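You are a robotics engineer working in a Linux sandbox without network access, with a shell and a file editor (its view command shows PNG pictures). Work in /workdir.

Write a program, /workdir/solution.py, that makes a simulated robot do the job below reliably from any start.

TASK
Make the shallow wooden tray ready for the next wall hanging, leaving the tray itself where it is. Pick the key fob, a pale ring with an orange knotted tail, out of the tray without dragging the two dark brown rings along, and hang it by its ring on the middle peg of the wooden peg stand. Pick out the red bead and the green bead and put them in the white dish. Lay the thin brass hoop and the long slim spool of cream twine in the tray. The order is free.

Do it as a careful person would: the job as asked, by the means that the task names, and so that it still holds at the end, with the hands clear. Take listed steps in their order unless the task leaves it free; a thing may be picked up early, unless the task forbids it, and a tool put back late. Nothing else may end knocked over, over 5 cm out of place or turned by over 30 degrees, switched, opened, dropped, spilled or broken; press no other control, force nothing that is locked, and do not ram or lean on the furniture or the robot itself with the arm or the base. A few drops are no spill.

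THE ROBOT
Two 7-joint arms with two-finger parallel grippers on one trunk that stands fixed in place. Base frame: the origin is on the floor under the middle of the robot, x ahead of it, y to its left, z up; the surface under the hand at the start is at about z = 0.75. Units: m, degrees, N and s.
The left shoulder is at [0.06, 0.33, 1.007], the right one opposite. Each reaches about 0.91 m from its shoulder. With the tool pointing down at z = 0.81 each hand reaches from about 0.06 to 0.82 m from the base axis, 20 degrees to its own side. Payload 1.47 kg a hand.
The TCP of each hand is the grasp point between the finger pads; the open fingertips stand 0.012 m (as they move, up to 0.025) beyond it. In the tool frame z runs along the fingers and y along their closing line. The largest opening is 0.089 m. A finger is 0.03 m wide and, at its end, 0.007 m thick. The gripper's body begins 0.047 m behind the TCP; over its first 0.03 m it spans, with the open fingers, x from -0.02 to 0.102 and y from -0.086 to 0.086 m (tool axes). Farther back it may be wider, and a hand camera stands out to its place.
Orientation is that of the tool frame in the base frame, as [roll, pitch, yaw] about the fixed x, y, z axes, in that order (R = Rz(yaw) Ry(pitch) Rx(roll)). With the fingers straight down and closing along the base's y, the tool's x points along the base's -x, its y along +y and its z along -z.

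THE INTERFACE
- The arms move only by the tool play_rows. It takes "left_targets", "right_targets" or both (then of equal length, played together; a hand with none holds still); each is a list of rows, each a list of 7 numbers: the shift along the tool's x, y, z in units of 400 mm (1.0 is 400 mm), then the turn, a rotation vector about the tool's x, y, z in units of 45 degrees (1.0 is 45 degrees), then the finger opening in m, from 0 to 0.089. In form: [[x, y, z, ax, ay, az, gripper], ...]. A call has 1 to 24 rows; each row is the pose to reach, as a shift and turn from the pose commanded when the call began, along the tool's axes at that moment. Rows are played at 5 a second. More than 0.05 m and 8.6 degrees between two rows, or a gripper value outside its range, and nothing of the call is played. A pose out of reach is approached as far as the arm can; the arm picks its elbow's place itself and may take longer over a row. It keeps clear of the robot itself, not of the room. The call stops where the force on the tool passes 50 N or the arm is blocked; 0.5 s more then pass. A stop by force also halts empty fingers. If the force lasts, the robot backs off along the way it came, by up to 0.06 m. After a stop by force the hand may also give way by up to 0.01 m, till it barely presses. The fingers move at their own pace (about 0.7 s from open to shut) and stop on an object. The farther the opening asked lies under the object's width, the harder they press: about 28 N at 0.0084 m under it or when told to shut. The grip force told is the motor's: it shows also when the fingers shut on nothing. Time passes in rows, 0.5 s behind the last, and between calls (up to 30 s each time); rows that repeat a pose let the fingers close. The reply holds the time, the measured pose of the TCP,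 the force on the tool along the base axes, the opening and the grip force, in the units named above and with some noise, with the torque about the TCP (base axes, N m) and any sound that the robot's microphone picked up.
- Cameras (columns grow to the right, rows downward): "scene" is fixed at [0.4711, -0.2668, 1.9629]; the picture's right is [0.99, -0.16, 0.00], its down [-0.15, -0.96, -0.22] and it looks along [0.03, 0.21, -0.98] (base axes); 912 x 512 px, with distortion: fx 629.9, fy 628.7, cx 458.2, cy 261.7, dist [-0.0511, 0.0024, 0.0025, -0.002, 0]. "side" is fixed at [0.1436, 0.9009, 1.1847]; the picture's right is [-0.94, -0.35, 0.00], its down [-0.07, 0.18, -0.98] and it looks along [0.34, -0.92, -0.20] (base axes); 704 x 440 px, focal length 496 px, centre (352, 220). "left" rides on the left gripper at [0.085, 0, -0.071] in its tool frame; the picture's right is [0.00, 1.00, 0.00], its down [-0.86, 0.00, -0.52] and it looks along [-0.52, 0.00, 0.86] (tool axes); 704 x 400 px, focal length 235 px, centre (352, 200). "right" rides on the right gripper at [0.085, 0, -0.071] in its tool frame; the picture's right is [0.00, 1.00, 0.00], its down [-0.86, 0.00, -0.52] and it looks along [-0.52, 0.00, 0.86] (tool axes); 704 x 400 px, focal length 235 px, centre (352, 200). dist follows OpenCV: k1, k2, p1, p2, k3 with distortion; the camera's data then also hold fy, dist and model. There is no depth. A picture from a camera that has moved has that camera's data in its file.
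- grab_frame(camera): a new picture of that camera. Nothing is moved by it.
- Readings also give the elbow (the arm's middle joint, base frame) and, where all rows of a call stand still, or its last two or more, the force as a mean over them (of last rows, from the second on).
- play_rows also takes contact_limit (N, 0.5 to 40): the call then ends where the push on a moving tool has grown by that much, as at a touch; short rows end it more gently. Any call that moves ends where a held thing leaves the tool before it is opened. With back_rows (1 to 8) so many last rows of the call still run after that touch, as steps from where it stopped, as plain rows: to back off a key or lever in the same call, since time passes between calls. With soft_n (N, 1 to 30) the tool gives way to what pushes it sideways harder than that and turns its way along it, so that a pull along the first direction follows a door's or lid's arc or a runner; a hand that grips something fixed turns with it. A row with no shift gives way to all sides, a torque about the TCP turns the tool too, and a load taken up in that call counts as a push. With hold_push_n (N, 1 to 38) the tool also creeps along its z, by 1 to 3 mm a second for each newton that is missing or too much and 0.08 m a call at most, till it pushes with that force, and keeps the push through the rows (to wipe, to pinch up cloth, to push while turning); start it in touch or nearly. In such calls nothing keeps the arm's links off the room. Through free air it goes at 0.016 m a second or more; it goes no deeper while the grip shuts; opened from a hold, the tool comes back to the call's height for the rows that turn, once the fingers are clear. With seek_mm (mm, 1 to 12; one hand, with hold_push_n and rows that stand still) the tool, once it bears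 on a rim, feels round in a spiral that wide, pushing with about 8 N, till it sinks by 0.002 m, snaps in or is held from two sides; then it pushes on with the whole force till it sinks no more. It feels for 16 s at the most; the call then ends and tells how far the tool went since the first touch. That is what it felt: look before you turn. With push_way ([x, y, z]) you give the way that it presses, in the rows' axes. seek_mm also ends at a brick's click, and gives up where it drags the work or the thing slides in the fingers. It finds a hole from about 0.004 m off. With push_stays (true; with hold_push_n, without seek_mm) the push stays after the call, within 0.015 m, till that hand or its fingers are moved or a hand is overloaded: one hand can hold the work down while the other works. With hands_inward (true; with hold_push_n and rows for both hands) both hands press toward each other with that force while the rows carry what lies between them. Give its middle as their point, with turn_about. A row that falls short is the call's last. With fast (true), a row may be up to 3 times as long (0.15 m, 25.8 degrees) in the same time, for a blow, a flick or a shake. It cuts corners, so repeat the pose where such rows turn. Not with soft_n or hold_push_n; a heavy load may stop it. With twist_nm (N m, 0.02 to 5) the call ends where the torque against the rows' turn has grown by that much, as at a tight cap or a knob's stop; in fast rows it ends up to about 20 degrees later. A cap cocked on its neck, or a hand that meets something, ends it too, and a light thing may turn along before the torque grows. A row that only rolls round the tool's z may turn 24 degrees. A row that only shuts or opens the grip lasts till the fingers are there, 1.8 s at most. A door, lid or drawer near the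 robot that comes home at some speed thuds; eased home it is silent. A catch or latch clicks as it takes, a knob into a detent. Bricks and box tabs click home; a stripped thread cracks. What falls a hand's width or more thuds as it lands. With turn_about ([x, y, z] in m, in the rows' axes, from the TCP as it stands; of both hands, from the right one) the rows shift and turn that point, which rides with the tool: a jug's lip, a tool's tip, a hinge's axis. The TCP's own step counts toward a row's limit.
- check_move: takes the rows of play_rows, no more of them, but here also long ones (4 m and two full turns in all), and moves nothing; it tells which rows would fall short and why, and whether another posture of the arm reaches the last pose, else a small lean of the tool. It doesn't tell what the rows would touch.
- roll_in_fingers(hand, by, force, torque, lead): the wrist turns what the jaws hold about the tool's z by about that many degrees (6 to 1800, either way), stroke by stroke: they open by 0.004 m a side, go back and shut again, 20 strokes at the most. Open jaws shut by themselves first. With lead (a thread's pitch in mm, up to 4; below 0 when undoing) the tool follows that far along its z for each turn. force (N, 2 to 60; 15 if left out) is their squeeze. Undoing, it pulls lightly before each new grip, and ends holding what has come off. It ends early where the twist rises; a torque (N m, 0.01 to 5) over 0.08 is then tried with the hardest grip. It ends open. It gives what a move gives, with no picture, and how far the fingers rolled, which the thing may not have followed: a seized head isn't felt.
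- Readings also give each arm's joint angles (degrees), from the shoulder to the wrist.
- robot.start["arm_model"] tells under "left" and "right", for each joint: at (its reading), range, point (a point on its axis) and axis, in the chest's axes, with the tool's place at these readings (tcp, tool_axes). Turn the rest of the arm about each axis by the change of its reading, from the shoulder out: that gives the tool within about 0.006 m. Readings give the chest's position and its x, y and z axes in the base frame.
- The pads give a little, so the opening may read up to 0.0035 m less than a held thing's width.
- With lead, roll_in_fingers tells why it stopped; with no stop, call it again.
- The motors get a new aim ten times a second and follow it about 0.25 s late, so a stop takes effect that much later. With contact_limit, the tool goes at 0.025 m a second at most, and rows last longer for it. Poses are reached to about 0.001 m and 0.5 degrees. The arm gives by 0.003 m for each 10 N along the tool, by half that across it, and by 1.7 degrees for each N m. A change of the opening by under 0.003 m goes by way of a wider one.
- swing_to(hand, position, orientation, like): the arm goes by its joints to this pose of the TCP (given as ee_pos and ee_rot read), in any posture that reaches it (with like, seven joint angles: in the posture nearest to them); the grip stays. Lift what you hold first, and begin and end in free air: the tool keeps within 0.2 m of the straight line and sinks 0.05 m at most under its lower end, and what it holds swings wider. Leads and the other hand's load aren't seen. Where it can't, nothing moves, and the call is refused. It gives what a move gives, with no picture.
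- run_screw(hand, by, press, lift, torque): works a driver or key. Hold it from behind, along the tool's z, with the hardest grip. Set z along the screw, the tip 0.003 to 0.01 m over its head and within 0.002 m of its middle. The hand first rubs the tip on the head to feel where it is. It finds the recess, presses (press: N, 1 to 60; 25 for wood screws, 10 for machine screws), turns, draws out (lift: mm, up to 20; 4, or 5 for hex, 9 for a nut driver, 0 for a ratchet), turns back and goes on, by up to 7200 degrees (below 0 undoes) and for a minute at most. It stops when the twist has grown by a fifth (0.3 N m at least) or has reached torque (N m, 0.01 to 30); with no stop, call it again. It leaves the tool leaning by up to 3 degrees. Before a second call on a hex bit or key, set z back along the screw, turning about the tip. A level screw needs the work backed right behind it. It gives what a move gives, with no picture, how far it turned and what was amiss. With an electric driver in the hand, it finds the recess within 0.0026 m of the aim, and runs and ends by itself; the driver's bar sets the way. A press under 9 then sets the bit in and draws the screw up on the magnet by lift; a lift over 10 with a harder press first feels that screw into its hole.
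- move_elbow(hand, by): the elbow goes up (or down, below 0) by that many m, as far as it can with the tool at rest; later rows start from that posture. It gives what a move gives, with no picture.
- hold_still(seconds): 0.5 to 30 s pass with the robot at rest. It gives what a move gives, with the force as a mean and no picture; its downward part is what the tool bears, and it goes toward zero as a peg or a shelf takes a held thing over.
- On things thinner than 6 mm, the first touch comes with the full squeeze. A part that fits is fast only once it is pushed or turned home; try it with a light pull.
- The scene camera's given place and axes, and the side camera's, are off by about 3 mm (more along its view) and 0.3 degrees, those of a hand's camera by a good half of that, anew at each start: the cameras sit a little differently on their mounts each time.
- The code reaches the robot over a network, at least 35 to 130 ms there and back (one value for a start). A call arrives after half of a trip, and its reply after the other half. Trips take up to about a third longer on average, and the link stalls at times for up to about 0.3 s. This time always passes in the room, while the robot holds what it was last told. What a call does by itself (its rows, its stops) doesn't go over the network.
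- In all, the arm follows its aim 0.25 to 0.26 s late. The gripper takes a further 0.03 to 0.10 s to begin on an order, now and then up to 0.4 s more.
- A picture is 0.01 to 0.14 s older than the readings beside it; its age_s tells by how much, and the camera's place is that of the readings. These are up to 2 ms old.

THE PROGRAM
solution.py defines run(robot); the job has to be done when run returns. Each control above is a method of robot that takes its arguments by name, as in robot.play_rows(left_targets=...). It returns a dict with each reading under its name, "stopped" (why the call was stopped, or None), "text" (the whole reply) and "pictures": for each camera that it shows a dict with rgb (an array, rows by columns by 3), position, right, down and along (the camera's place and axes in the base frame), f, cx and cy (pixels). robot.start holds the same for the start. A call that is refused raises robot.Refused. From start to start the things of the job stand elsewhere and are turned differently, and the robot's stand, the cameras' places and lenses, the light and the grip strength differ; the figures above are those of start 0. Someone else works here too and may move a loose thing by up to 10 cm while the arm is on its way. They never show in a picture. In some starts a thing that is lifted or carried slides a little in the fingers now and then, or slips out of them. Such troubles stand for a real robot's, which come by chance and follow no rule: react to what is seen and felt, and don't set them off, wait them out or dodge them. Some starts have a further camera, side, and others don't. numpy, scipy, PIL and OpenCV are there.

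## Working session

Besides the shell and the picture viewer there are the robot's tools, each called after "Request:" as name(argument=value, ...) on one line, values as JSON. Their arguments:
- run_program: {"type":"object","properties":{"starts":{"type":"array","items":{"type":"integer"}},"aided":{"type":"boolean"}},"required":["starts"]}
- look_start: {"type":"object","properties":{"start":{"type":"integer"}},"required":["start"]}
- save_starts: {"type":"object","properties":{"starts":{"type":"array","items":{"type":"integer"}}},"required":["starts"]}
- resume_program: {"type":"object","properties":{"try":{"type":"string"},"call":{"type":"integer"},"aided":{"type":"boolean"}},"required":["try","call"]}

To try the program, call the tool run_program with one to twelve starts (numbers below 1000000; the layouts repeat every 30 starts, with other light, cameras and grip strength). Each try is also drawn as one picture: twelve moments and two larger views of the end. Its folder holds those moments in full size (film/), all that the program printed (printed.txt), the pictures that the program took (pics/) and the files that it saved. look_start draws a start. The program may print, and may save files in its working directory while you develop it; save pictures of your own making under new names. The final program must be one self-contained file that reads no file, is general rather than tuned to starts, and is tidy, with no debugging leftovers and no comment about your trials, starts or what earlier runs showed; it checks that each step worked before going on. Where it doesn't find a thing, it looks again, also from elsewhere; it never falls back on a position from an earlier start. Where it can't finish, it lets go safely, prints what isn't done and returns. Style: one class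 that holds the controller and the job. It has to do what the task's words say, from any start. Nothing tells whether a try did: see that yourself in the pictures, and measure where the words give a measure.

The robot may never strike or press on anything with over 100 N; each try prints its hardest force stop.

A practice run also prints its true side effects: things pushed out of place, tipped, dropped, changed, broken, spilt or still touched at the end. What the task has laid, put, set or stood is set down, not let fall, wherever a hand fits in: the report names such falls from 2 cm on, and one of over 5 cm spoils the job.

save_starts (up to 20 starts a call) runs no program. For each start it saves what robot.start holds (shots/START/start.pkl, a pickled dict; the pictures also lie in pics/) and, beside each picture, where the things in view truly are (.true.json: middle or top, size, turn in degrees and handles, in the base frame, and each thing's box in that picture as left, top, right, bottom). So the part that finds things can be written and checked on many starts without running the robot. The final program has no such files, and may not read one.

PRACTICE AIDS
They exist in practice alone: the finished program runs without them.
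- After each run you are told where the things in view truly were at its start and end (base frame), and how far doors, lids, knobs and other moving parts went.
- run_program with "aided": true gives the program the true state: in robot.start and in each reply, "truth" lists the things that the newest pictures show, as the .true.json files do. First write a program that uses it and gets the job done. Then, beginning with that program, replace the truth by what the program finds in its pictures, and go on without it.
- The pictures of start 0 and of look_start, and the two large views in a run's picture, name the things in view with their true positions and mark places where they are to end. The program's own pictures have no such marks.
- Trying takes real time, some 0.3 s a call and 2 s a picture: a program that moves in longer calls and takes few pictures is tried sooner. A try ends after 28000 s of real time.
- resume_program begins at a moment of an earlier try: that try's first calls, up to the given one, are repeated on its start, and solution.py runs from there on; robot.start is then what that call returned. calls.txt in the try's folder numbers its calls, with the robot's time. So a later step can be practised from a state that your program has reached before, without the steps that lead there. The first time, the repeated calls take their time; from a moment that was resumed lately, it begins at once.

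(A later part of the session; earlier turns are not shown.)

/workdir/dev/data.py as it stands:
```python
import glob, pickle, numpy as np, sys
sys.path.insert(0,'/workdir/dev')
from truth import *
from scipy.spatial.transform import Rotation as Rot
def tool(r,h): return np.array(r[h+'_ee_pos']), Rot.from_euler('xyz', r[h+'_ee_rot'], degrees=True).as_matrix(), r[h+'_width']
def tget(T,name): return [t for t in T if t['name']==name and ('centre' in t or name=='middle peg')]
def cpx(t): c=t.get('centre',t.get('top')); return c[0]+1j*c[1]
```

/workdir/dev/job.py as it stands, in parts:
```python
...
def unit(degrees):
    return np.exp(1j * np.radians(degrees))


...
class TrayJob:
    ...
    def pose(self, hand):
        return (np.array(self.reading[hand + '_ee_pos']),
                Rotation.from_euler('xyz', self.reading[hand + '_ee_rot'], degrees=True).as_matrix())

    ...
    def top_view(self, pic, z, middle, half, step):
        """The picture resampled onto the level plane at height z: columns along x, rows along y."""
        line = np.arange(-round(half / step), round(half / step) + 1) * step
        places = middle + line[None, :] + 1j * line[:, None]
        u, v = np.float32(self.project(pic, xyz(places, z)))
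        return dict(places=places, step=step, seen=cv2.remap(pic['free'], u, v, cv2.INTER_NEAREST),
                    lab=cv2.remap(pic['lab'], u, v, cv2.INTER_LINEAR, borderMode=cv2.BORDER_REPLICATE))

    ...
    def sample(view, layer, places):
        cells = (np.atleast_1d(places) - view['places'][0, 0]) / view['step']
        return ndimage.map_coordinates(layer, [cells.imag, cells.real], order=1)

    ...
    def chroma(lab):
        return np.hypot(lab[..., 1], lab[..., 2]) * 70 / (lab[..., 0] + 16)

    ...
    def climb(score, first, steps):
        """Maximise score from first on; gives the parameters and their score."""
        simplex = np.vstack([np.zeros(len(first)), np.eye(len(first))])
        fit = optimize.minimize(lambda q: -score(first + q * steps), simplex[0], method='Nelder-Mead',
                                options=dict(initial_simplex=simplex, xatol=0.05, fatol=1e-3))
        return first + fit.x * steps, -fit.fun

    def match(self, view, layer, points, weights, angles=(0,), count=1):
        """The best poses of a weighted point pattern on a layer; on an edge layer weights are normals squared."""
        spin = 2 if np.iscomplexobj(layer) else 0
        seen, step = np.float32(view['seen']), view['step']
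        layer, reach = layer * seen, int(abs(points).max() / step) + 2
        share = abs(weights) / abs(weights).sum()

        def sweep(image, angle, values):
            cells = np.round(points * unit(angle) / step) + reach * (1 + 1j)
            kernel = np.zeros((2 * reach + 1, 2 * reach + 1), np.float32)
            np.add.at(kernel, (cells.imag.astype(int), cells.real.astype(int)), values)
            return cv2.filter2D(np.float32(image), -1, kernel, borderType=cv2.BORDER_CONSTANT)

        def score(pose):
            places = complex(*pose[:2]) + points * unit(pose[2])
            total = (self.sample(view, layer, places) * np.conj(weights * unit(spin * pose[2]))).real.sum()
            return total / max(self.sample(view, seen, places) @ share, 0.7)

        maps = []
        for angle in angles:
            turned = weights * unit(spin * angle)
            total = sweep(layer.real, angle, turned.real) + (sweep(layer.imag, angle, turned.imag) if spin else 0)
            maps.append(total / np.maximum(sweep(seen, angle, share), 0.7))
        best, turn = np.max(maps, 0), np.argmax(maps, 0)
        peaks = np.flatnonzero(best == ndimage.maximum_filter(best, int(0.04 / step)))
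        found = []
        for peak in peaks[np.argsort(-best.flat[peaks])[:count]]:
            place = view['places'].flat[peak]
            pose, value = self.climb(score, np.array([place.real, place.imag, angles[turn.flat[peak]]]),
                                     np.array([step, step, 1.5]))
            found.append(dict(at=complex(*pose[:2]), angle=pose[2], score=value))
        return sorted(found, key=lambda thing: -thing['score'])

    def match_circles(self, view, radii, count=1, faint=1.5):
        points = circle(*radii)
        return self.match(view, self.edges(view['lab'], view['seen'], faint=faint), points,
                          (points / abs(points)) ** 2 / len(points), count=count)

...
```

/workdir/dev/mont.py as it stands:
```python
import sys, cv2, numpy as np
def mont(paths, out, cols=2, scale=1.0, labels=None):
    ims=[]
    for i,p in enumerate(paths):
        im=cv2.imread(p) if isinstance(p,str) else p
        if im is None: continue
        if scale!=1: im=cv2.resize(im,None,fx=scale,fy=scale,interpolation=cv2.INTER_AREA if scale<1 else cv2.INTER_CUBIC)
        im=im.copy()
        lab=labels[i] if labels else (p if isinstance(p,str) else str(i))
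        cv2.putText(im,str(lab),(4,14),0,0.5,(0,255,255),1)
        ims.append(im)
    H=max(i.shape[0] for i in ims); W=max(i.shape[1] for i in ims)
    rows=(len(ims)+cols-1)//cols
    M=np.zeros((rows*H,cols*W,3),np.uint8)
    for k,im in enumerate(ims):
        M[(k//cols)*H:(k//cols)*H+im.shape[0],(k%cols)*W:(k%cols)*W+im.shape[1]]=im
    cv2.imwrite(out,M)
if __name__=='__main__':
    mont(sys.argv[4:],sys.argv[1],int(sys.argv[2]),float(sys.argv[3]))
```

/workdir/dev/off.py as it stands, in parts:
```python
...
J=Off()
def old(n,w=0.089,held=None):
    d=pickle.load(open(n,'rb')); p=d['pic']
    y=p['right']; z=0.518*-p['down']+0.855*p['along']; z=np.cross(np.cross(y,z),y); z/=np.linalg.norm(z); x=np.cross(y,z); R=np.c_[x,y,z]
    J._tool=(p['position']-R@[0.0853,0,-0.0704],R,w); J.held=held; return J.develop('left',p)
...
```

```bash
        return [dish for dish in self.match_circles(view, [DISH_RADIUS], 3)
                if self.sample(view, grey, dish['at'] + circle(0.07)).mean() > 0.5]

    def dish_contents(self, pic):
        """Places in the dish that are not seen to be white."""
        dish = self.things['dish']['at']
        view = self.top_view(pic, FLOOR + BEAD_RADIUS, dish, DISH_FLAT, 0.0015)
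        lab, within = view['lab'], abs(view['places'] - dish) < DISH_FLAT
        white = np.median(lab[within], 0)
        taken = (self.chroma(lab - white * (0, 1, 1)) > 9) | (lab[..., 0] < 0.4 * white[0]) | (view['seen'] == 0)
        return view['places'][within & ndimage.binary_opening(taken, iterations=2)]

    def find_rings(self, pic):
        """Note the two dark rings in the tray."""
        view = self.top_view(pic, FLOOR + RING_TUBE, self.things['tray']['at'], 0.16, 0.001)
        light = cv2.GaussianBlur(np.log(view['lab'][..., 0] + 8), (0, 0), 1.5)
        size = np.ones((17, 17), np.uint8)
        dark = np.clip(cv2.morphologyEx(light, cv2.MORPH_BLACKHAT, size) / 0.4, 0, 1)
        found = [(name, ring) for name, radius in DARK_RINGS.items() for ring in
                 self.match(view, dark, circle(radius, radius - 0.01, radius + 0.01), np.repeat([1, -0.5, -0.5], 72) / 72, count=2)]
        noted = {}
        for name, ring in sorted(found, key=lambda pair: -pair[1]['score']):
            if ring['score'] > SURE['ring'] and all(abs(ring['at'] - other['at']) > 0.03 for other in noted.values()):
                noted.setdefault(name, ring)
        self.things.update(noted)

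    def find_hoop(self, pic, near, half, ground):
        view = self.top_view(pic, ground + 0.002, near, half + 0.07, 0.001 if half < 0.2 else 0.002)
        yellow = cv2.GaussianBlur(view['lab'][..., 2] - 2 * view['lab'][..., 1], (0, 0), 1)
        size = 2 * round(0.006 / view['step']) + 1
        wire = np.clip(cv2.morphologyEx(yellow, cv2.MORPH_TOPHAT, np.ones((size, size), np.uint8)) / 8 - 0.25, 0, 1)
        return self.match(view, cv2.GaussianBlur(wire, (0, 0), 1), circle(*HOOP_RADIUS + np.array([0, -0.007, 0.007])),
                          np.repeat([1, -0.5, -0.5], 72) / 72, count=2)

    def find_bead(self, pic, near, half, ground, colour):
        view = self.top_view(pic, ground + 0.011, near, half + 0.03, 0.001 if half < 0.2 else 0.002)
        red = cv2.GaussianBlur(self.redness(view['lab']), (0, 0), 1)
        paint = np.clip((red - 20) / 12 if colour == 'red' else (-red - 8) / 8, 0, 1) * (view['lab'][..., 0] > 8)
        found = self.match(view, paint, circle(0.005, 0.009, 0.026), np.repeat([0.5, 0.5, -2], 72) / 72, count=2)
        for bead in found:
            cells = view['places'][(paint > 0.5) & (abs(view['places'] - bead['at']) < 0.024)]
            if len(cells) > 5:
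                middle = cv2.minAreaRect(np.float32(xyz(cells, 0)[:, :2] * 1000))[0]
                bead['at'] = complex(*middle) / 1000
        return found

    def find_fob(self, pic, near, half, ground):
        """The pose is the ring's middle and the way from the tail to the ring."""
        view = self.top_view(pic, ground + 0.005, near, half + 0.12, 0.001 if half < 0.2 else 0.002)
        orange = cv2.GaussianBlur(np.clip((self.redness(view['lab']) - 9) / 8, 0, 1), (0, 0), 0.002 / view['step'])
        along = np.linspace(-0.038, 0.038, 20)
        points = np.r_[grid(along, (-0.004, 0.004)), grid(along, (-0.016, 0.016))]
        found = []
        for tail in self.match(view, orange, points, np.repeat([1, -1], 40) / 40, np.arange(0, 180, 6), 3):
            for end in (-1, 1):
                guess = tail['at'] + end * (TAIL_END + RING_RADIUS - RING_TUBE) / 2 * unit(tail['angle'])
                spot = self.top_view(pic, ground + 0.005, guess, 0.042, 0.001)
                ring = self.match_circles(spot, (RING_RADIUS - RING_TUBE, RING_RADIUS + RING_TUBE), faint=1.0)[0]
                if np.median(self.sample(spot, self.redness(spot['lab']), ring['at'] + circle(RING_RADIUS))) < 5:
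                    found.append(dict(at=ring['at'], angle=bearing(ring['at'] - tail['at']),
                                      score=math.sqrt(max(tail['score'], 0) * max(ring['score'], 0))))
        return sorted(found, key=lambda thing: -thing['score'])

    def find_held_ring(self, pic):
        """The middle of the held fob's ring in the tool frame. The grip narrows the ring as it does the tail."""
        position, axes = pic['tool']
        rims = circle(RING_RADIUS - RING_TUBE, RING_RADIUS + RING_TUBE)
        narrow = (1, min(self.width(self.hand) / TAIL_WIDTH, 1), 1)
        points, tangents = xyz(rims, 0) * narrow, xyz(1j * rims / abs(rims), 0) * narrow

        def score(field, middles):
            return self.match_lines(pic, field, position + (middles[..., None, :] + points) @ axes.T, tangents @ axes.T)

        coarse, fine = (self.edges(pic['lab'], pic['free'], blur, faint, blur) for blur, faint in ((3.0, 0.5), (1.5, 0.8)))
        middles = np.mgrid[0.02:0.08:0.002, -0.016:0.017:0.002, -0.005:0.046:0.005].reshape(3, -1).T
        middle = middles[score(coarse, middles).argmax()]
        for field in (coarse, fine):
            middle, value = self.climb(lambda q: score(field, q), middle, np.array([0.001, 0.001, 0.002]))
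        if value < 0.25:
            self.put_back()
            raise RuntimeError('the ring does not stand upright over the fingers')
        return middle

    def tail_under_peg(self, pic):
        """How clearly a narrow orange strip hangs under the middle peg."""
        stand, orange = self.things['stand'], np.float32(self.redness(pic['lab']) > 11)
        places = stand['at'] + (np.arange(-0.014, 0.015, 0.002)[:, None] + (0, -0.025, 0.025)) * 1j * unit(stand['angle'])
        u, v = self.project(pic, xyz(places[..., None] - 0.03 * unit(stand['angle']), PEG_HEIGHT - np.linspace(0.05, 0.11, 30)))
        return (ndimage.map_coordinates(orange, [v, u], order=1).mean(-1) @ (1, -0.5, -0.5)).max()

    def find_spool(self, pic, near, half, ground):
        """The spool is a bar of cream windings that run across it; they are too fine to be seen from afar."""
        if pic['position'][2] > TABLE + 0.3:
            return self.find_cord_heaps(pic, near, half)
        view = self.top_view(pic, ground + 0.028, near, half + 0.1, 0.0007)
        light, soft = view['lab'][..., 0], cv2.GaussianBlur(view['lab'], (0, 0), 2.5)
        cream = (self.chroma(soft) < 16) & (soft[..., 0] > 0.4 * ndimage.maximum_filter(soft[..., 0], 31))
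        slope = self.slope(cv2.GaussianBlur(light - soft[..., 0], (0, 0), 0.7)) * ndimage.minimum_filter(cream, 7)
        stripes = ndimage.gaussian_filter(slope ** 2, 3.5) / (ndimage.gaussian_filter(abs(slope) ** 2, 3.5) + 1.5)
        stripes = (stripes / (abs(stripes) + 0.3))[::3, ::3]
        view = dict(places=view['places'][::3, ::3], seen=view['seen'][::3, ::3], step=3 * view['step'])
        along, across = np.linspace(-0.074, 0.074, 38), np.linspace(-0.011, 0.011, 5)
        parts = ((grid(along, across), 1.0), (grid(0.8 * along, (-0.022, -0.018, 0.018, 0.022)), -0.3),
                 (grid((-0.092, -0.085, 0.085, 0.092), across), -0.15))
        return self.match(view, stripes, np.concatenate([points for points, _ in parts]),
                          np.concatenate([np.full(len(points), weight / len(points)) for points, weight in parts]),
                          np.arange(0, 180, 6), 2)

    def find_cord_heaps(self, pic, near, half):
        """Places that look like bunched cream cord; they are hints and never count as a sighting."""
        view = self.top_view(pic, TABLE + 0.02, near, half, 0.003)
        light = view['lab'][..., 0]
        grain = abs(light - cv2.medianBlur(light, 5)) + abs(light - cv2.GaussianBlur(light, (0, 0), 2))
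        cream = (self.chroma(view['lab']) < 20) & (cv2.GaussianBlur(light, (0, 0), 3) > 30)
        heap = cv2.GaussianBlur(np.minimum(grain, 8) * cv2.erode(cream * view['seen'], np.ones((5, 5))), (0, 0), 8)
        peaks = np.flatnonzero((heap == ndimage.maximum_filter(heap, 50)) & (heap > 1))
        return [dict(at=view['places'].flat[peak], angle=0, score=SURE['spool'] * (0.4 + heap.flat[peak] / 16))
                for peak in peaks[np.argsort(-heap.flat[peaks])]]

    def find_stand(self, pics, near, half):
        """The pose is the root of the middle peg and the way from its tip to its root."""
        low, high = TABLE + 0.361, TABLE + 0.406
        lines = [((0, -0.15, z), (0, 0.15, z), 16) for z in (low, high)]
        lines += [((x, -0.16, PLATE_TOP), (x, 0.16, PLATE_TOP), 8) for x in (-0.088, 0.072)]
        for s in (-1, 1):
            lines += [((0, s * 0.15, low), (0, s * 0.15, high), 10),
                      ((-0.088, s * 0.16, PLATE_TOP), (0.072, s * 0.16, PLATE_TOP), 6),
                      ((0, s * 0.136, PLATE_TOP), (0, s * 0.136, low), 12),
                      ((0.022, s * 0.114, PLATE_TOP), (0.022, s * 0.114, low), 12)]
        points = np.vstack([np.linspace(a, b, count + 2)[1:-1] for a, b, count in lines])
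        tangents = np.vstack([np.tile(np.subtract(b, a) / math.dist(a, b), (count, 1)) for a, b, count in lines])

        def score(fields, places, angle):
            body, ways = (xyz((v[:, 0] + 1j * v[:, 1]) * unit(angle), v[:, 2]) for v in (points, tangents))
            return np.mean([self.match_lines(pic, field, xyz(places, 0)[..., None, :] + body, ways)
                            for pic, field in zip(pics, fields)], 0)

        coarse, fine = ([self.edges(pic['lab'], pic['free'], blur, faint, blur) for pic in pics]
                        for blur, faint in ((2.0, 0.7), (1.0, 1.5)))
        line = np.arange(-half, half + 1e-6, 0.008 if half > 0.05 else 0.003)
        places, angles = near + grid(line, line), np.arange(-30, 31, 6)
        scores = np.array([score(coarse, places, angle) for angle in angles])
        found = []
        for turn, cell in zip(*np.unravel_index(np.argsort(-scores, None)[:6], scores.shape)):
            pose = np.array([places[cell].real, places[cell].imag, angles[turn]])
            for fields in (coarse, fine):
                pose, value = self.climb(lambda q: score(fields, complex(*q[:2]), q[2]), pose, np.array([0.003, 0.003, 2]))
            found.append(dict(at=complex(*pose[:2]), angle=pose[2], score=value))
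        return sorted(found, key=lambda thing: -thing['score'])


def run(robot):
    TrayJob(robot).run()
EOF
cat > debug.py <<'EOF'


# ---- development wrapper (not part of the final program)
import pickle, time, traceback, glob, os
NAMES = {'tray': 'ring tray', 'dish': 'bead dish', 'stand': 'middle peg', 'hoop': 'brass hoop', 'spool': 'twine spool',
         'fob': 'knotted key fob', 'red bead': 'wooden bead', 'green bead': 'wooden bead',
         'large ring': 'large wooden ring', 'small ring': 'small wooden ring'}


def true_pose(truth, name, near):
    c = []
    for t in truth or []:
        if t['name'] == NAMES[name] and ('centre' in t or name == 'stand'):
            p = t.get('centre', t.get('top'))
            at, ang = complex(*p[:2]), t.get('yaw', 0)
            if name == 'stand': at, ang = at + 0.033, 0
            if name == 'fob': ang += 90; at += 0.041 * unit(ang)
            c.append((at, ang, p[2]))
    return min(c, key=lambda q: abs(q[0] - near)) if c else None


class Debug(TrayJob):
    count = 0
    log = []
    seen_truth = {}

    def note_truth(self, truth, tag):
        for t in truth or []:
            if 'centre' in t and t['name'] in NAMES.values() and t['name'] != 'wooden bead':
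                old = self.seen_truth.get(t['name'])
                if old and math.dist(old, t['centre']) > 0.003 and not (self.held and NAMES[self.held['name']] == t['name']):
                    print('   TRUTH', tag, t['name'], old, '->', t['centre'], 'yaw', t.get('yaw'), 'tilt', t.get('tilt'))
                self.seen_truth[t['name']] = t['centre']

    def develop(self, camera, pic):
        pic = super().develop(camera, pic)
        pic['n'], pic['truth'] = camera, self.robot.start.get('truth')
        return pic

    def look(self, camera):
        r = self.robot.grab_frame(camera=camera)
        pic = self.develop(camera, r['pictures'][camera])
        self.count += 1
        pic['n'], pic['truth'] = self.count, r.get('truth')
        self.note_truth(pic['truth'], f'pic {self.count}')
        keep = {k: v for k, v in pic.items() if k not in ('lab', 'rgb', 'free')}
        keep.update(camera=camera, width=self.width(camera) if camera in HANDS else None, held=self.held and dict(self.held),
                    things=dict(self.things), png=cv2.imencode('.png', pic['rgb'][..., ::-1])[1])
        pickle.dump(keep, open(f'v{self.count:03d}.pkl', 'wb'))
        print(f'  pic {self.count} {camera}')
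        return pic

    def err(self, name, pic, thing):
        t = true_pose(pic['truth'], name, thing['at'])
        if not t: return f"{thing['at']:.3f} a={thing['angle']:.0f} s={thing['score']:.2f}"
        e = (thing['at'] - t[0]) * 1000
        return f"e=({e.real:.1f},{e.imag:.1f}) a={thing['angle']:.0f}/{t[1]:.0f} s={thing['score']:.2f}"

    def find(self, name, pic, near, half, ground=None):
        t0 = time.process_time()
        found = super().find(name, pic, near, half, ground)
        self.log.append((pic['n'], name, near, half, self.ground(near) if ground is None else ground))
        pickle.dump(self.log, open('finds.pkl', 'wb'))
        print(f"    find {name} in {pic['n']} half {half}:", ' | '.join(self.err(name, pic, f) for f in found[:2]), f'{time.process_time() - t0:.1f}s')
        return found

    def find_rings(self, pic):
        super().find_rings(pic)
        print('    rings', [self.err(n, pic, self.things[n]) for n in DARK_RINGS if n in self.things])

    def find_held_ring(self, pic):
        ring = super().find_held_ring(pic)
        print('    held ring', np.round(ring * 1000, 1), [(t['centre'], t.get('yaw'), t.get('tilt')) for t in pic['truth'] or [] if t['name'] == NAMES['fob']])
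        return ring

    def tail_under_peg(self, pic):
        v = super().tail_under_peg(pic)
        print(f'    tail {v:.2f}')
        return v

    def play(self, hand, poses, **options):
        try:
            return super().play(hand, poses, **options)
        finally:
            r = self.reading
            e = (self.pose(hand)[0] - poses[-1][0]) * 1000
            print(f"  t={r['t']:.1f} {hand[0]} n={len(poses)} {np.round(self.stance(hand), 3).tolist()} e={np.round(e, 1).tolist()} w={r[hand + '_width']} F={r[hand + '_force']} j7={r[hand + '_joint angles'][6]}",
                  options or '', (r['stopped'] or '')[:90], r.get('sound') or r.get('sounds') or '')
            if 'heard' in r['text'] or 'sound' in r['text']: print('   ', [l for l in r['text'].splitlines() if 'heard' in l or 'sound' in l])

    def put_away(self, name):
        print('==', name)
        return super().put_away(name)

    def survey(self):
        self.note_truth(self.robot.start.get('truth'), 'start')
        super().survey()


def run(robot):
    for f in glob.glob('v[0-9][0-9][0-9].pkl'): os.remove(f)
    Debug(robot).run()
EOF
cat > build.sh <<'EOF'
#!/bin/sh
cd /workdir/dev && if [ "$1" = final ]; then cp job.py ../solution.py; else cat job.py debug.py > ../solution.py; fi; python3 -m py_compile ../solution.py && rm -rf ../__pycache__
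EOF
chmod +x build.sh; ./build.sh; wc -l job.py
cat > off.py <<'EOF'
import sys, pickle, glob, time
sys.path.insert(0,'/workdir/dev')
from data import *
import importlib, job
from job import *
class Off(TrayJob):
    def __init__(self): self.things={}; self.held=None; self.hand='right'; self.on_peg=False; self.shoulder={'left':0.06+0.33j,'right':0.06-0.33j}
    def pose(self,hand): return self._tool[0],self._tool[1]
    def width(self,hand): return self._tool[2]
    def put_back(self): pass
J=Off()
def old(n,w=0.089,held=None):
    d=pickle.load(open(n,'rb')); p=d['pic']
    y=p['right']; z=0.518*-p['down']+0.855*p['along']; z=np.cross(np.cross(y,z),y); z/=np.linalg.norm(z); x=np.cross(y,z); R=np.c_[x,y,z]
    J._tool=(p['position']-R@[0.0853,0,-0.0704],R,w); J.held=held; return J.develop('left',p)
def new(n):
    d=pickle.load(open(n,'rb')); d['rgb']=cv2.imdecode(d['png'],1)[...,::-1].copy()
    if d['camera']!='scene': J._tool=(*d['tool'],d['width']); J.hand=d['camera']
    J.held=d['held']; J.things=dict(d['things'])
    return J.develop(d['camera'],d)
def show(f,t): return ' '.join(f"({(g['at']-t).real*1000:.1f},{(g['at']-t).imag*1000:.1f}) {g['angle']:.1f} s={g['score']:.2f}" for g in f[:2])
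EOF
cat > t8.py <<'EOF'
from off import *
R='../runs/003_start0/'; R4='../runs/004_start0/'
for n in ['v03_left_spool','v04_left_spool','v05_left_spool','v06_left_spool']:
    t0=time.time(); print(n,show(J.find_spool(old(R+n+'.pkl'),0.68+0.32j,0.12,0.75),0.714+0.32j),time.time()-t0)
print('in tray',show(J.find_spool(old(R4+'v33_left_spoolput.pkl',0.052),0.344+0.085j,0.1,0.755),0.344+0.085j))
for n in ['v11_right_fobheld','v13_right_fobheld','v15_right_fobfront','v16_right_fobon']:
    p=old(R4+n+'.pkl',0.008,1); print(n,J.find_held_ring(p))
J.things['stand']=dict(at=0.758-0.13j,angle=0)
for n in ['v15_right_fobfront','v19_right_fobhung']:
    print(n,J.tail_under_peg(old(R4+n+'.pkl',0.05)))
J.things['tray']=dict(at=0.347+0.053j,angle=91)
for n in [R+'v07_right_tray',R+'v08_right_fob',R4+'v01_right_bead']:
    p=old(n+'.pkl'); J.find_rings(p); print({k:(np.round(v['at'],4),round(v['score'],2)) for k,v in J.things.items() if 'ring' in k})
    print(show(J.find('tray',p,0.35+0.05j,0.12),0.347+0.053j))
J.things['large ring']=dict(at=0.313-0.023j,angle=0); J.things['small ring']=dict(at=0.389-0.026j,angle=0)
tray=J.things['tray']
middles = tray['at'] + grid(np.arange(-0.06, 0.061, 0.003), np.arange(-0.03, 0.031, 0.003)) * unit(tray['angle'])
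J.held=dict(name='hoop',offset=0.059j,angle=0); t0=time.time(); p,h=J.plan_spot(middles,[],0.009); c=p+0.059j*unit(h); print((c-tray['at'])/unit(91),h,time.time()-t0)
J.things['hoop']=dict(at=c,angle=0); J.hand='left'
J.held=dict(name='spool',offset=0,angle=0); t0=time.time(); p,h=J.plan_spot(middles,[],0.009); print((p-tray['at'])/unit(91),h,time.time()-t0, abs(p+np.array([-1,1])*0.0755*unit(h)-c), J.clearance(J.obstacles('hoop'),p+OUTLINES['spool']*unit(h),0.03))
EOF
python3 t8.py
```

```text
859 job.py
v03_left_spool (-1.0,66.0) 0.0 s=0.38 0.20400619506835938
v04_left_spool (23.0,-15.4) 150.9 s=0.59 (-14.9,103.8) 76.8 s=0.37 0.8829588890075684
v05_left_spool (18.7,-12.2) 148.8 s=0.57 (-19.4,-96.0) 82.8 s=0.35 0.702681303024292
v06_left_spool (1.4,0.6) 148.3 s=0.66 (-179.1,31.0) 83.7 s=0.38 0.6771502494812012
in tray (-0.7,-0.4) 131.6 s=0.56 (49.7,191.0) 173.2 s=0.30
v11_right_fobheld [ 0.04988216 -0.00170417  0.01796717]
v13_right_fobheld [ 0.05048415 -0.001998    0.01647374]
v15_right_fobfront [ 0.05046179 -0.00189262  0.01720343]
v16_right_fobon [ 0.04544356 -0.0018348   0.01190446]
v15_right_fobfront 0.699999988079071
v19_right_fobhung 1.0
{'large ring': (np.complex128(0.3129-0.0273j), np.float64(0.67)), 'small ring': (np.complex128(0.39-0.0302j), np.float64(0.58))}
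(-0.8,3.2) 91.0 s=0.76 (38.9,45.4) 2.4 s=0.47
{'large ring': (np.complex128(0.449+0.1657j), np.float64(0.31)), 'small ring': (np.complex128(0.4062+0.0828j), np.float64(0.4))}
(-1.1,2.2) 90.6 s=0.55 (-41.1,38.7) 1.2 s=0.40
{'large ring': (np.complex128(0.2607-0.0132j), np.float64(0.36)), 'small ring': (np.complex128(0.3135-0.021j), np.float64(0.52))}
(-7.0,-1.1) 91.0 s=0.60 (20.0,-0.1) 90.0 s=0.58
(0.0480000000000001-0.003000000000000026j) 45.0 1.6794779300689697
(0.030000000000000082-0.008999999999999977j) -51.99999999999998 4.125631332397461 [0.05783005 0.0936813 ] 0.009084960969082496
```

```bash
cd /workdir/dev; cat > t9.py <<'EOF'
from off import *
from mont import mont
R='../runs/003_start0/'; R4='../runs/004_start0/'
ims=[]
for n in ['v03_left_spool','v04_left_spool','v05_left_spool','v06_left_spool']:
    pic=old(R+n+'.pkl'); c=0.714+0.32j
    view = J.top_view(pic, 0.778, c, 0.12, 0.0007)
    light, soft = view['lab'][..., 0], cv2.GaussianBlur(view['lab'], (0, 0), 2.5)
    cream = (J.chroma(soft) < 16) & (soft[..., 0] > 0.4 * ndimage.maximum_filter(soft[..., 0], 31))
    slope = J.slope(cv2.GaussianBlur(light - soft[..., 0], (0, 0), 0.7)) * ndimage.minimum_filter(cream, 7)
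    stripes = ndimage.gaussian_filter(slope ** 2, 3.5) / (ndimage.gaussian_filter(abs(slope) ** 2, 3.5) + 1.5)
    stripes = (stripes / (abs(stripes) + 0.3))
    box=c+np.array([1+1j*0,1,-1,-1])*0.0755*unit(-34)+np.array([1,-1,-1,1])*0.019*unit(56)
    pts=np.int32(np.c_[(box-view['places'][0,0]).real,(box-view['places'][0,0]).imag]/0.0007)
    for g in (light*2.5,cream*255.,(stripes*unit(66)).real*128+128):
        im=cv2.cvtColor(np.uint8(np.clip(g,0,255)),cv2.COLOR_GRAY2BGR); cv2.polylines(im,[pts],True,(0,0,255),1); ims.append(im)
mont(ims,'m1.png',3,1.0)
EOF
python3 t9.py
```

```text
(no output)
```

View /workdir/dev/m1.png

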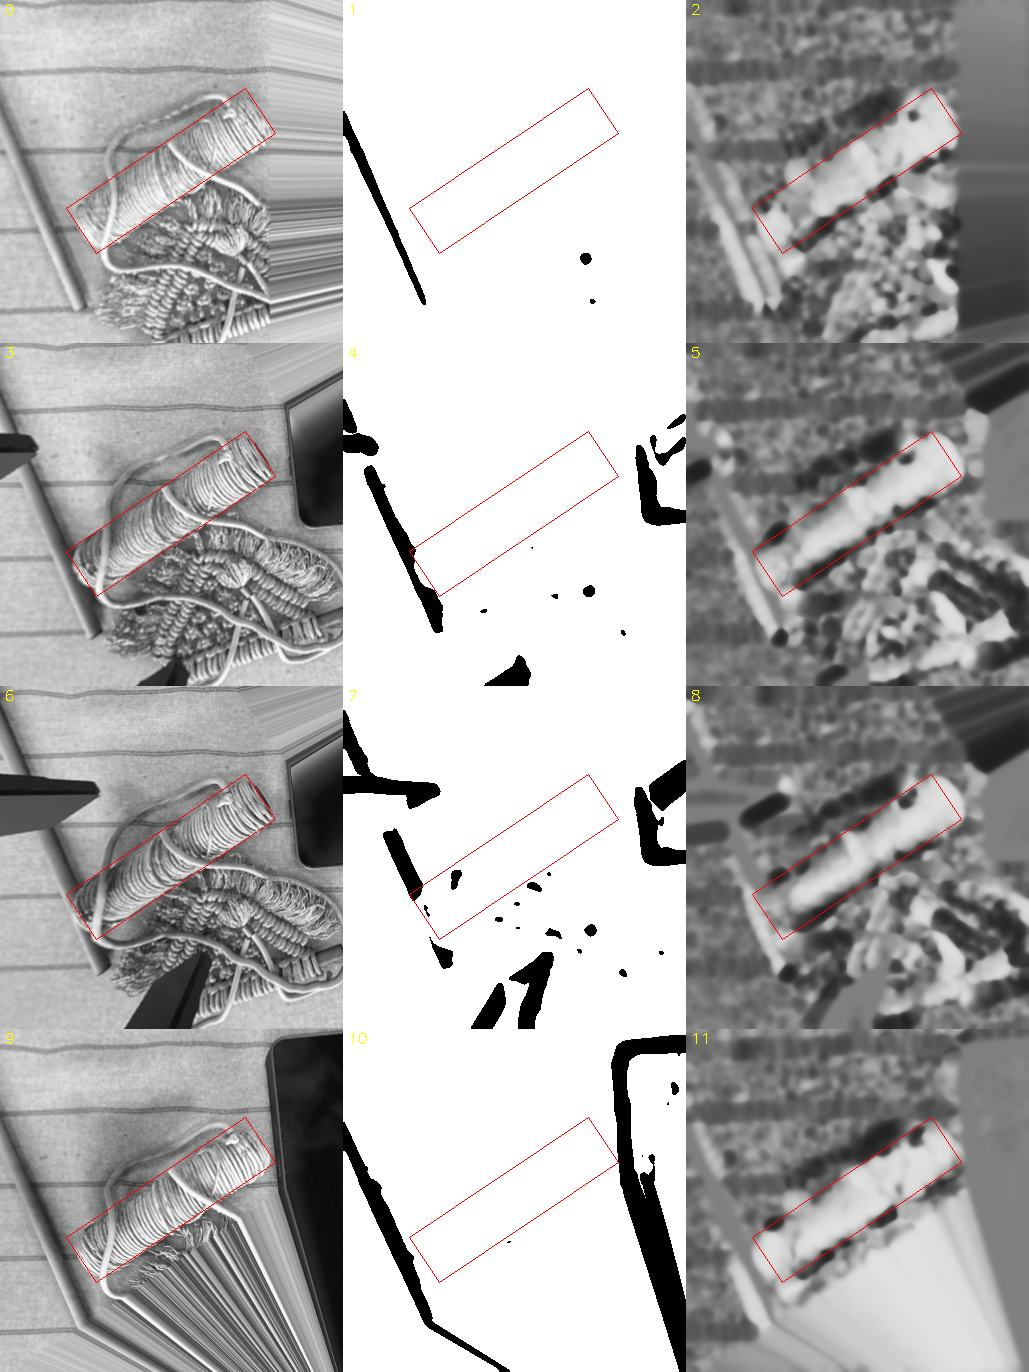

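```bash
cd /workdir/dev; python3 - <<'EOF'
s=open('job.py').read()
a=s.index('    def match(self'); b=s.index('    def match_circles')
new='''    def match(self, view, layer, points, weights, angles=(0,), count=1):
        """The best poses of a weighted point pattern on a layer; on an edge layer weights are normals squared."""
        spin = 2 if np.iscomplexobj(layer) else 0
        layer, step = layer * view['seen'], view['step']
        reach = int(abs(points).max() / step) + 2

        def sweep(angle, part):
            cells = np.round(points * unit(angle) / step) + reach * (1 + 1j)
            kernel = np.zeros((2 * reach + 1, 2 * reach + 1), np.float32)
            np.add.at(kernel, (cells.imag.astype(int), cells.real.astype(int)), part(weights * unit(spin * angle)))
            return cv2.filter2D(np.float32(part(layer)), -1, kernel, borderType=cv2.BORDER_CONSTANT)

        def score(pose):
            values = self.sample(view, layer, complex(*pose[:2]) + points * unit(pose[2]))
            return (values * np.conj(weights * unit(spin * pose[2]))).real.sum()

        maps = [sweep(angle, np.real) + (sweep(angle, np.imag) if spin else 0) for angle in angles]
        best, turn = np.max(maps, 0), np.argmax(maps, 0)
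        peaks = np.flatnonzero(best == ndimage.maximum_filter(best, int(0.04 / step)))
        found = []
        for peak in peaks[np.argsort(-best.flat[peaks])[:count]]:
            place = view['places'].flat[peak]
            (x, y, angle), value = self.climb(score, np.array([place.real, place.imag, angles[turn.flat[peak]]]),
                                              np.array([step, step, 1.5]))
            seen = np.average(self.sample(view, view['seen'], x + 1j * y + points * unit(angle)), weights=abs(weights))
            found.append(dict(at=x + 1j * y, angle=angle, score=value / max(seen, 0.7)))
        return sorted(found, key=lambda thing: -thing['score'])

'''
s=s[:a]+new+s[b:]
s=s.replace("stripes = (stripes / (abs(stripes) + 0.3))[::3, ::3]","stripes = (stripes / np.maximum(abs(stripes), 0.5))[::3, ::3]")
open('job.py','w').write(s)
EOF
python3 t8.py | head -18
```

```text
v03_left_spool (-1.0,66.0) 0.0 s=0.38 0.19199419021606445
v04_left_spool (22.5,-14.7) 150.3 s=0.82 (0.1,-1.1) 148.0 s=0.80 0.5901002883911133
v05_left_spool (18.6,-12.4) 148.7 s=0.78 (-19.5,-96.7) 82.9 s=0.45 0.49210500717163086
v06_left_spool (1.3,0.6) 148.3 s=0.91 (-179.6,31.2) 83.6 s=0.47 0.4962742328643799
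in tray (-0.8,-0.2) 131.8 s=0.79 (154.1,89.7) 65.4 s=0.32
v11_right_fobheld [ 0.04988216 -0.00170417  0.01796717]
v13_right_fobheld [ 0.05048415 -0.001998    0.01647374]
v15_right_fobfront [ 0.05046179 -0.00189262  0.01720343]
v16_right_fobon [ 0.04544356 -0.0018348   0.01190446]
v15_right_fobfront 0.699999988079071
v19_right_fobhung 1.0
{'large ring': (np.complex128(0.3129-0.0273j), np.float64(0.67)), 'small ring': (np.complex128(0.39-0.0302j), np.float64(0.58))}
(-0.8,3.2) 91.0 s=0.76 (38.9,45.4) 2.4 s=0.47
{'large ring': (np.complex128(0.3129-0.0273j), np.float64(0.67)), 'small ring': (np.complex128(0.4062+0.0828j), np.float64(0.4))}
(-1.1,2.2) 90.6 s=0.55 (-41.1,38.7) 1.2 s=0.40
{'large ring': (np.complex128(0.3959-0.0348j), np.float64(0.35)), 'small ring': (np.complex128(0.3135-0.021j), np.float64(0.52))}
(-7.0,-1.1) 91.0 s=0.60 (20.0,-0.1) 90.0 s=0.58
(0.0480000000000001-0.003000000000000026j) 45.0 1.728104829788208
```

```bash
cd /workdir/dev; python3 - <<'EOF'
s=open('job.py').read()
s=s.replace("""            found.append(dict(at=x + 1j * y, angle=angle, score=value / max(seen, 0.7)))
        return sorted(found, key=lambda thing: -thing['score'])
""","""            found.append(dict(at=x + 1j * y, angle=angle, evidence=value, score=value / max(seen, 0.7)))
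        return sorted(found, key=lambda thing: -thing['evidence'])
""")
open('job.py','w').write(s)
EOF
./build.sh
```

```text
(no output)
```

Request:
run_program(starts=[0], aided=true)

```text
start 0: the program ran to its end; ended at 300 s after 150 calls; force stops 2, the hardest at 61 N; side effects: knotted piece was pushed out of place; working cord was pushed out of place; working cord was pushed out of place; knotted piece is still touched; brass hoop was let fall 4 cm into its place; picture: runs/006_start0/film.png
truly, at the start (base frame, m): knotted key fob middle [0.381, 0.094, 0.761], turned -179.0 degrees; middle peg top [0.725, -0.13, 1.138], turned -90.0 degrees; wooden bead middle [0.307, 0.062, 0.767], turned 91.0 degrees; bead dish middle [0.56, -0.03, 0.767], turned 90.0 degrees; wooden bead middle [0.306, 0.127, 0.767], turned 91.0 degrees; brass hoop middle [0.436, -0.297, 0.752], turned -6.0 degrees; ring tray top [0.347, 0.053, 0.755], turned 91.0 degrees; twine spool middle [0.714, 0.32, 0.77], turned -124.0 degrees; ring tray middle [0.347, 0.053, 0.763], turned 91.0 degrees; small wooden ring middle [0.389, -0.026, 0.761], turned 91.0 degrees; large wooden ring middle [0.313, -0.023, 0.761], turned 91.0 degrees
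truly, at the end (base frame, m): knotted key fob middle [0.734, -0.13, 1.079], turned -90.0 degrees; middle peg top [0.725, -0.13, 1.138], turned -90.0 degrees; wooden bead middle [0.598, -0.02, 0.766], turned 105.0 degrees; bead dish middle [0.56, -0.03, 0.767], turned 90.0 degrees; wooden bead middle [0.54, -0.055, 0.766], turned 141.0 degrees; brass hoop middle [0.36, 0.065, 0.758], turned -26.0 degrees; ring tray top [0.347, 0.053, 0.755], turned 91.0 degrees; twine spool middle [0.714, 0.32, 0.77], turned -124.0 degrees; ring tray middle [0.347, 0.053, 0.763], turned 91.0 degrees; small wooden ring middle [0.389, -0.026, 0.761], turned 91.0 degrees; large wooden ring middle [0.313, -0.023, 0.761], turned 91.0 degrees; half-knotted macrame middle [0.37, 0.501, 1.092], turned -22.0 degrees; working cord middle [0.453, 0.494, 1.099]; holding cord middle [0.458, 0.42, 0.968]; holding cord middle [0.46, 0.416, 0.96]; working cord middle [0.426, 0.573, 1.008]
.1, 0.0, -1.6] j7=45.9   
  t=271.1 l n=2 [0.228, 0.527, 0.865, 49.932, 24.925] e=[-1.1, -0.0, -0.3] w=0.0887 F=[0.5, 0.4, -0.4] j7=45.6   
  t=272.7 l n=5 [0.343, 0.537, 0.864, 36.133, 24.9] e=[0.6, 1.2, -2.3] w=0.0887 F=[-0.3, -0.1, -0.4] j7=54.7   
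  pic 34 left
    find spool in 34 half 0.12: e=(-386.2,276.0) a=38/-124 s=0.39 | e=(-444.1,246.2) a=42/-124 s=0.50 0.4s
  t=274.6 l n=4 [0.271, 0.539, 0.865, 44.833, 25.0] e=[-0.2, 0.1, 0.6] w=0.0887 F=[-0.4, -0.2, -0.3] j7=50.6   
  pic 35 left
    find spool in 35 half 0.12: e=(-489.1,283.2) a=66/-124 s=0.44 | e=(-515.0,246.5) a=50/-124 s=0.50 0.5s
  t=276.5 l n=5 [0.212, 0.537, 0.868, 54.274, 24.9] e=[28.8, 3.0, 3.4] w=0.0887 F=[0.1, -0.7, -1.0] j7=45.8   
spool: the arm does not reach that far.
  t=278.1 l n=5 [0.212, 0.537, 0.868, 54.279, 24.75] e=[0.1, 0.1, -1.0] w=0.0887 F=[0.1, -0.5, -1.5] j7=46.4   
  t=279.1 l n=2 [0.212, 0.538, 0.868, 54.31, 24.725] e=[-0.3, 1.1, -0.4] w=0.0887 F=[-0.3, -0.5, -0.8] j7=46.0   
== hoop
  t=281.6 l n=10 [0.38, 0.44, 1.1, 0.0, 14.95] e=[0.8, 1.0, -0.3] w=0.0887 F=[-0.4, 1.3, -0.7] j7=22.8   
  t=285.2 r n=15 [0.31, 0.002, 0.864, 53.017, 25.1] e=[-2.0, -0.7, -1.3] w=0.0888 F=[-0.2, 0.2, 1.1] j7=27.3   
  pic 36 right
    find hoop in 36 half 0.12: e=(-0.6,2.3) a=2/-26 s=0.75 | e=(-50.1,107.6) a=-1/-26 s=0.19 0.1s
    find tray in 36 half 0.1: e=(-1.9,0.3) a=91/91 s=0.78 | e=(-1.1,-63.2) a=90/91 s=0.47 1.2s
    rings ['e=(-2.8,-5.9) a=2/91 s=0.73', 'e=(-2.7,-4.2) a=1/91 s=0.63']
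== fob
  t=290.0 r n=14 [0.538, -0.132, 1.076, 0.85, 90.011] e=[0.5, 0.7, 0.8] w=0.0888 F=[-0.3, -0.2, 0.1] j7=138.6   
  pic 37 right
    find stand in 37 half 0.12: e=(-0.2,-0.0) a=1/0 s=0.69 | e=(0.2,-0.1) a=2/0 s=0.69 1.2s
    tail 1.00
== green bead
  t=294.4 r n=12 [0.471, -0.093, 0.865, 29.95, 24.95] e=[2.1, 1.0, 1.0] w=0.0888 F=[-0.5, -1.7, 0.2] j7=5.8   
  pic 38 right
    find green bead in 38 half 0.12: e=(-0.4,2.4) a=2/141 s=0.97 | e=(-114.4,-34.1) a=0/90 s=0.00 0.1s
    find dish in 38 half 0.1: e=(-2.3,0.8) a=1/90 s=0.81 | e=(-29.8,3.8) a=3/90 s=0.38 0.1s
== red bead
  t=296.3 r n=4 [0.528, -0.057, 0.865, 30.138, 25.05] e=[1.2, 1.9, 1.0] w=0.0888 F=[1.9, 0.2, 0.6] j7=-26.8   
  pic 39 right
    find red bead in 39 half 0.12: e=(-0.9,2.2) a=2/105 s=0.91 | e=(-46.8,0.9) a=0/90 s=0.00 0.0s
    find dish in 39 half 0.1: e=(-0.7,0.8) a=1/90 s=0.75 0.0s
  t=300.1 r n=14 [0.379, -0.441, 1.1, 0.076, 14.9] e=[-1.1, -2.7, -0.2] w=0.0888 F=[-0.2, 0.5, 0.5] j7=15.9   
Not in its place: spool.
```

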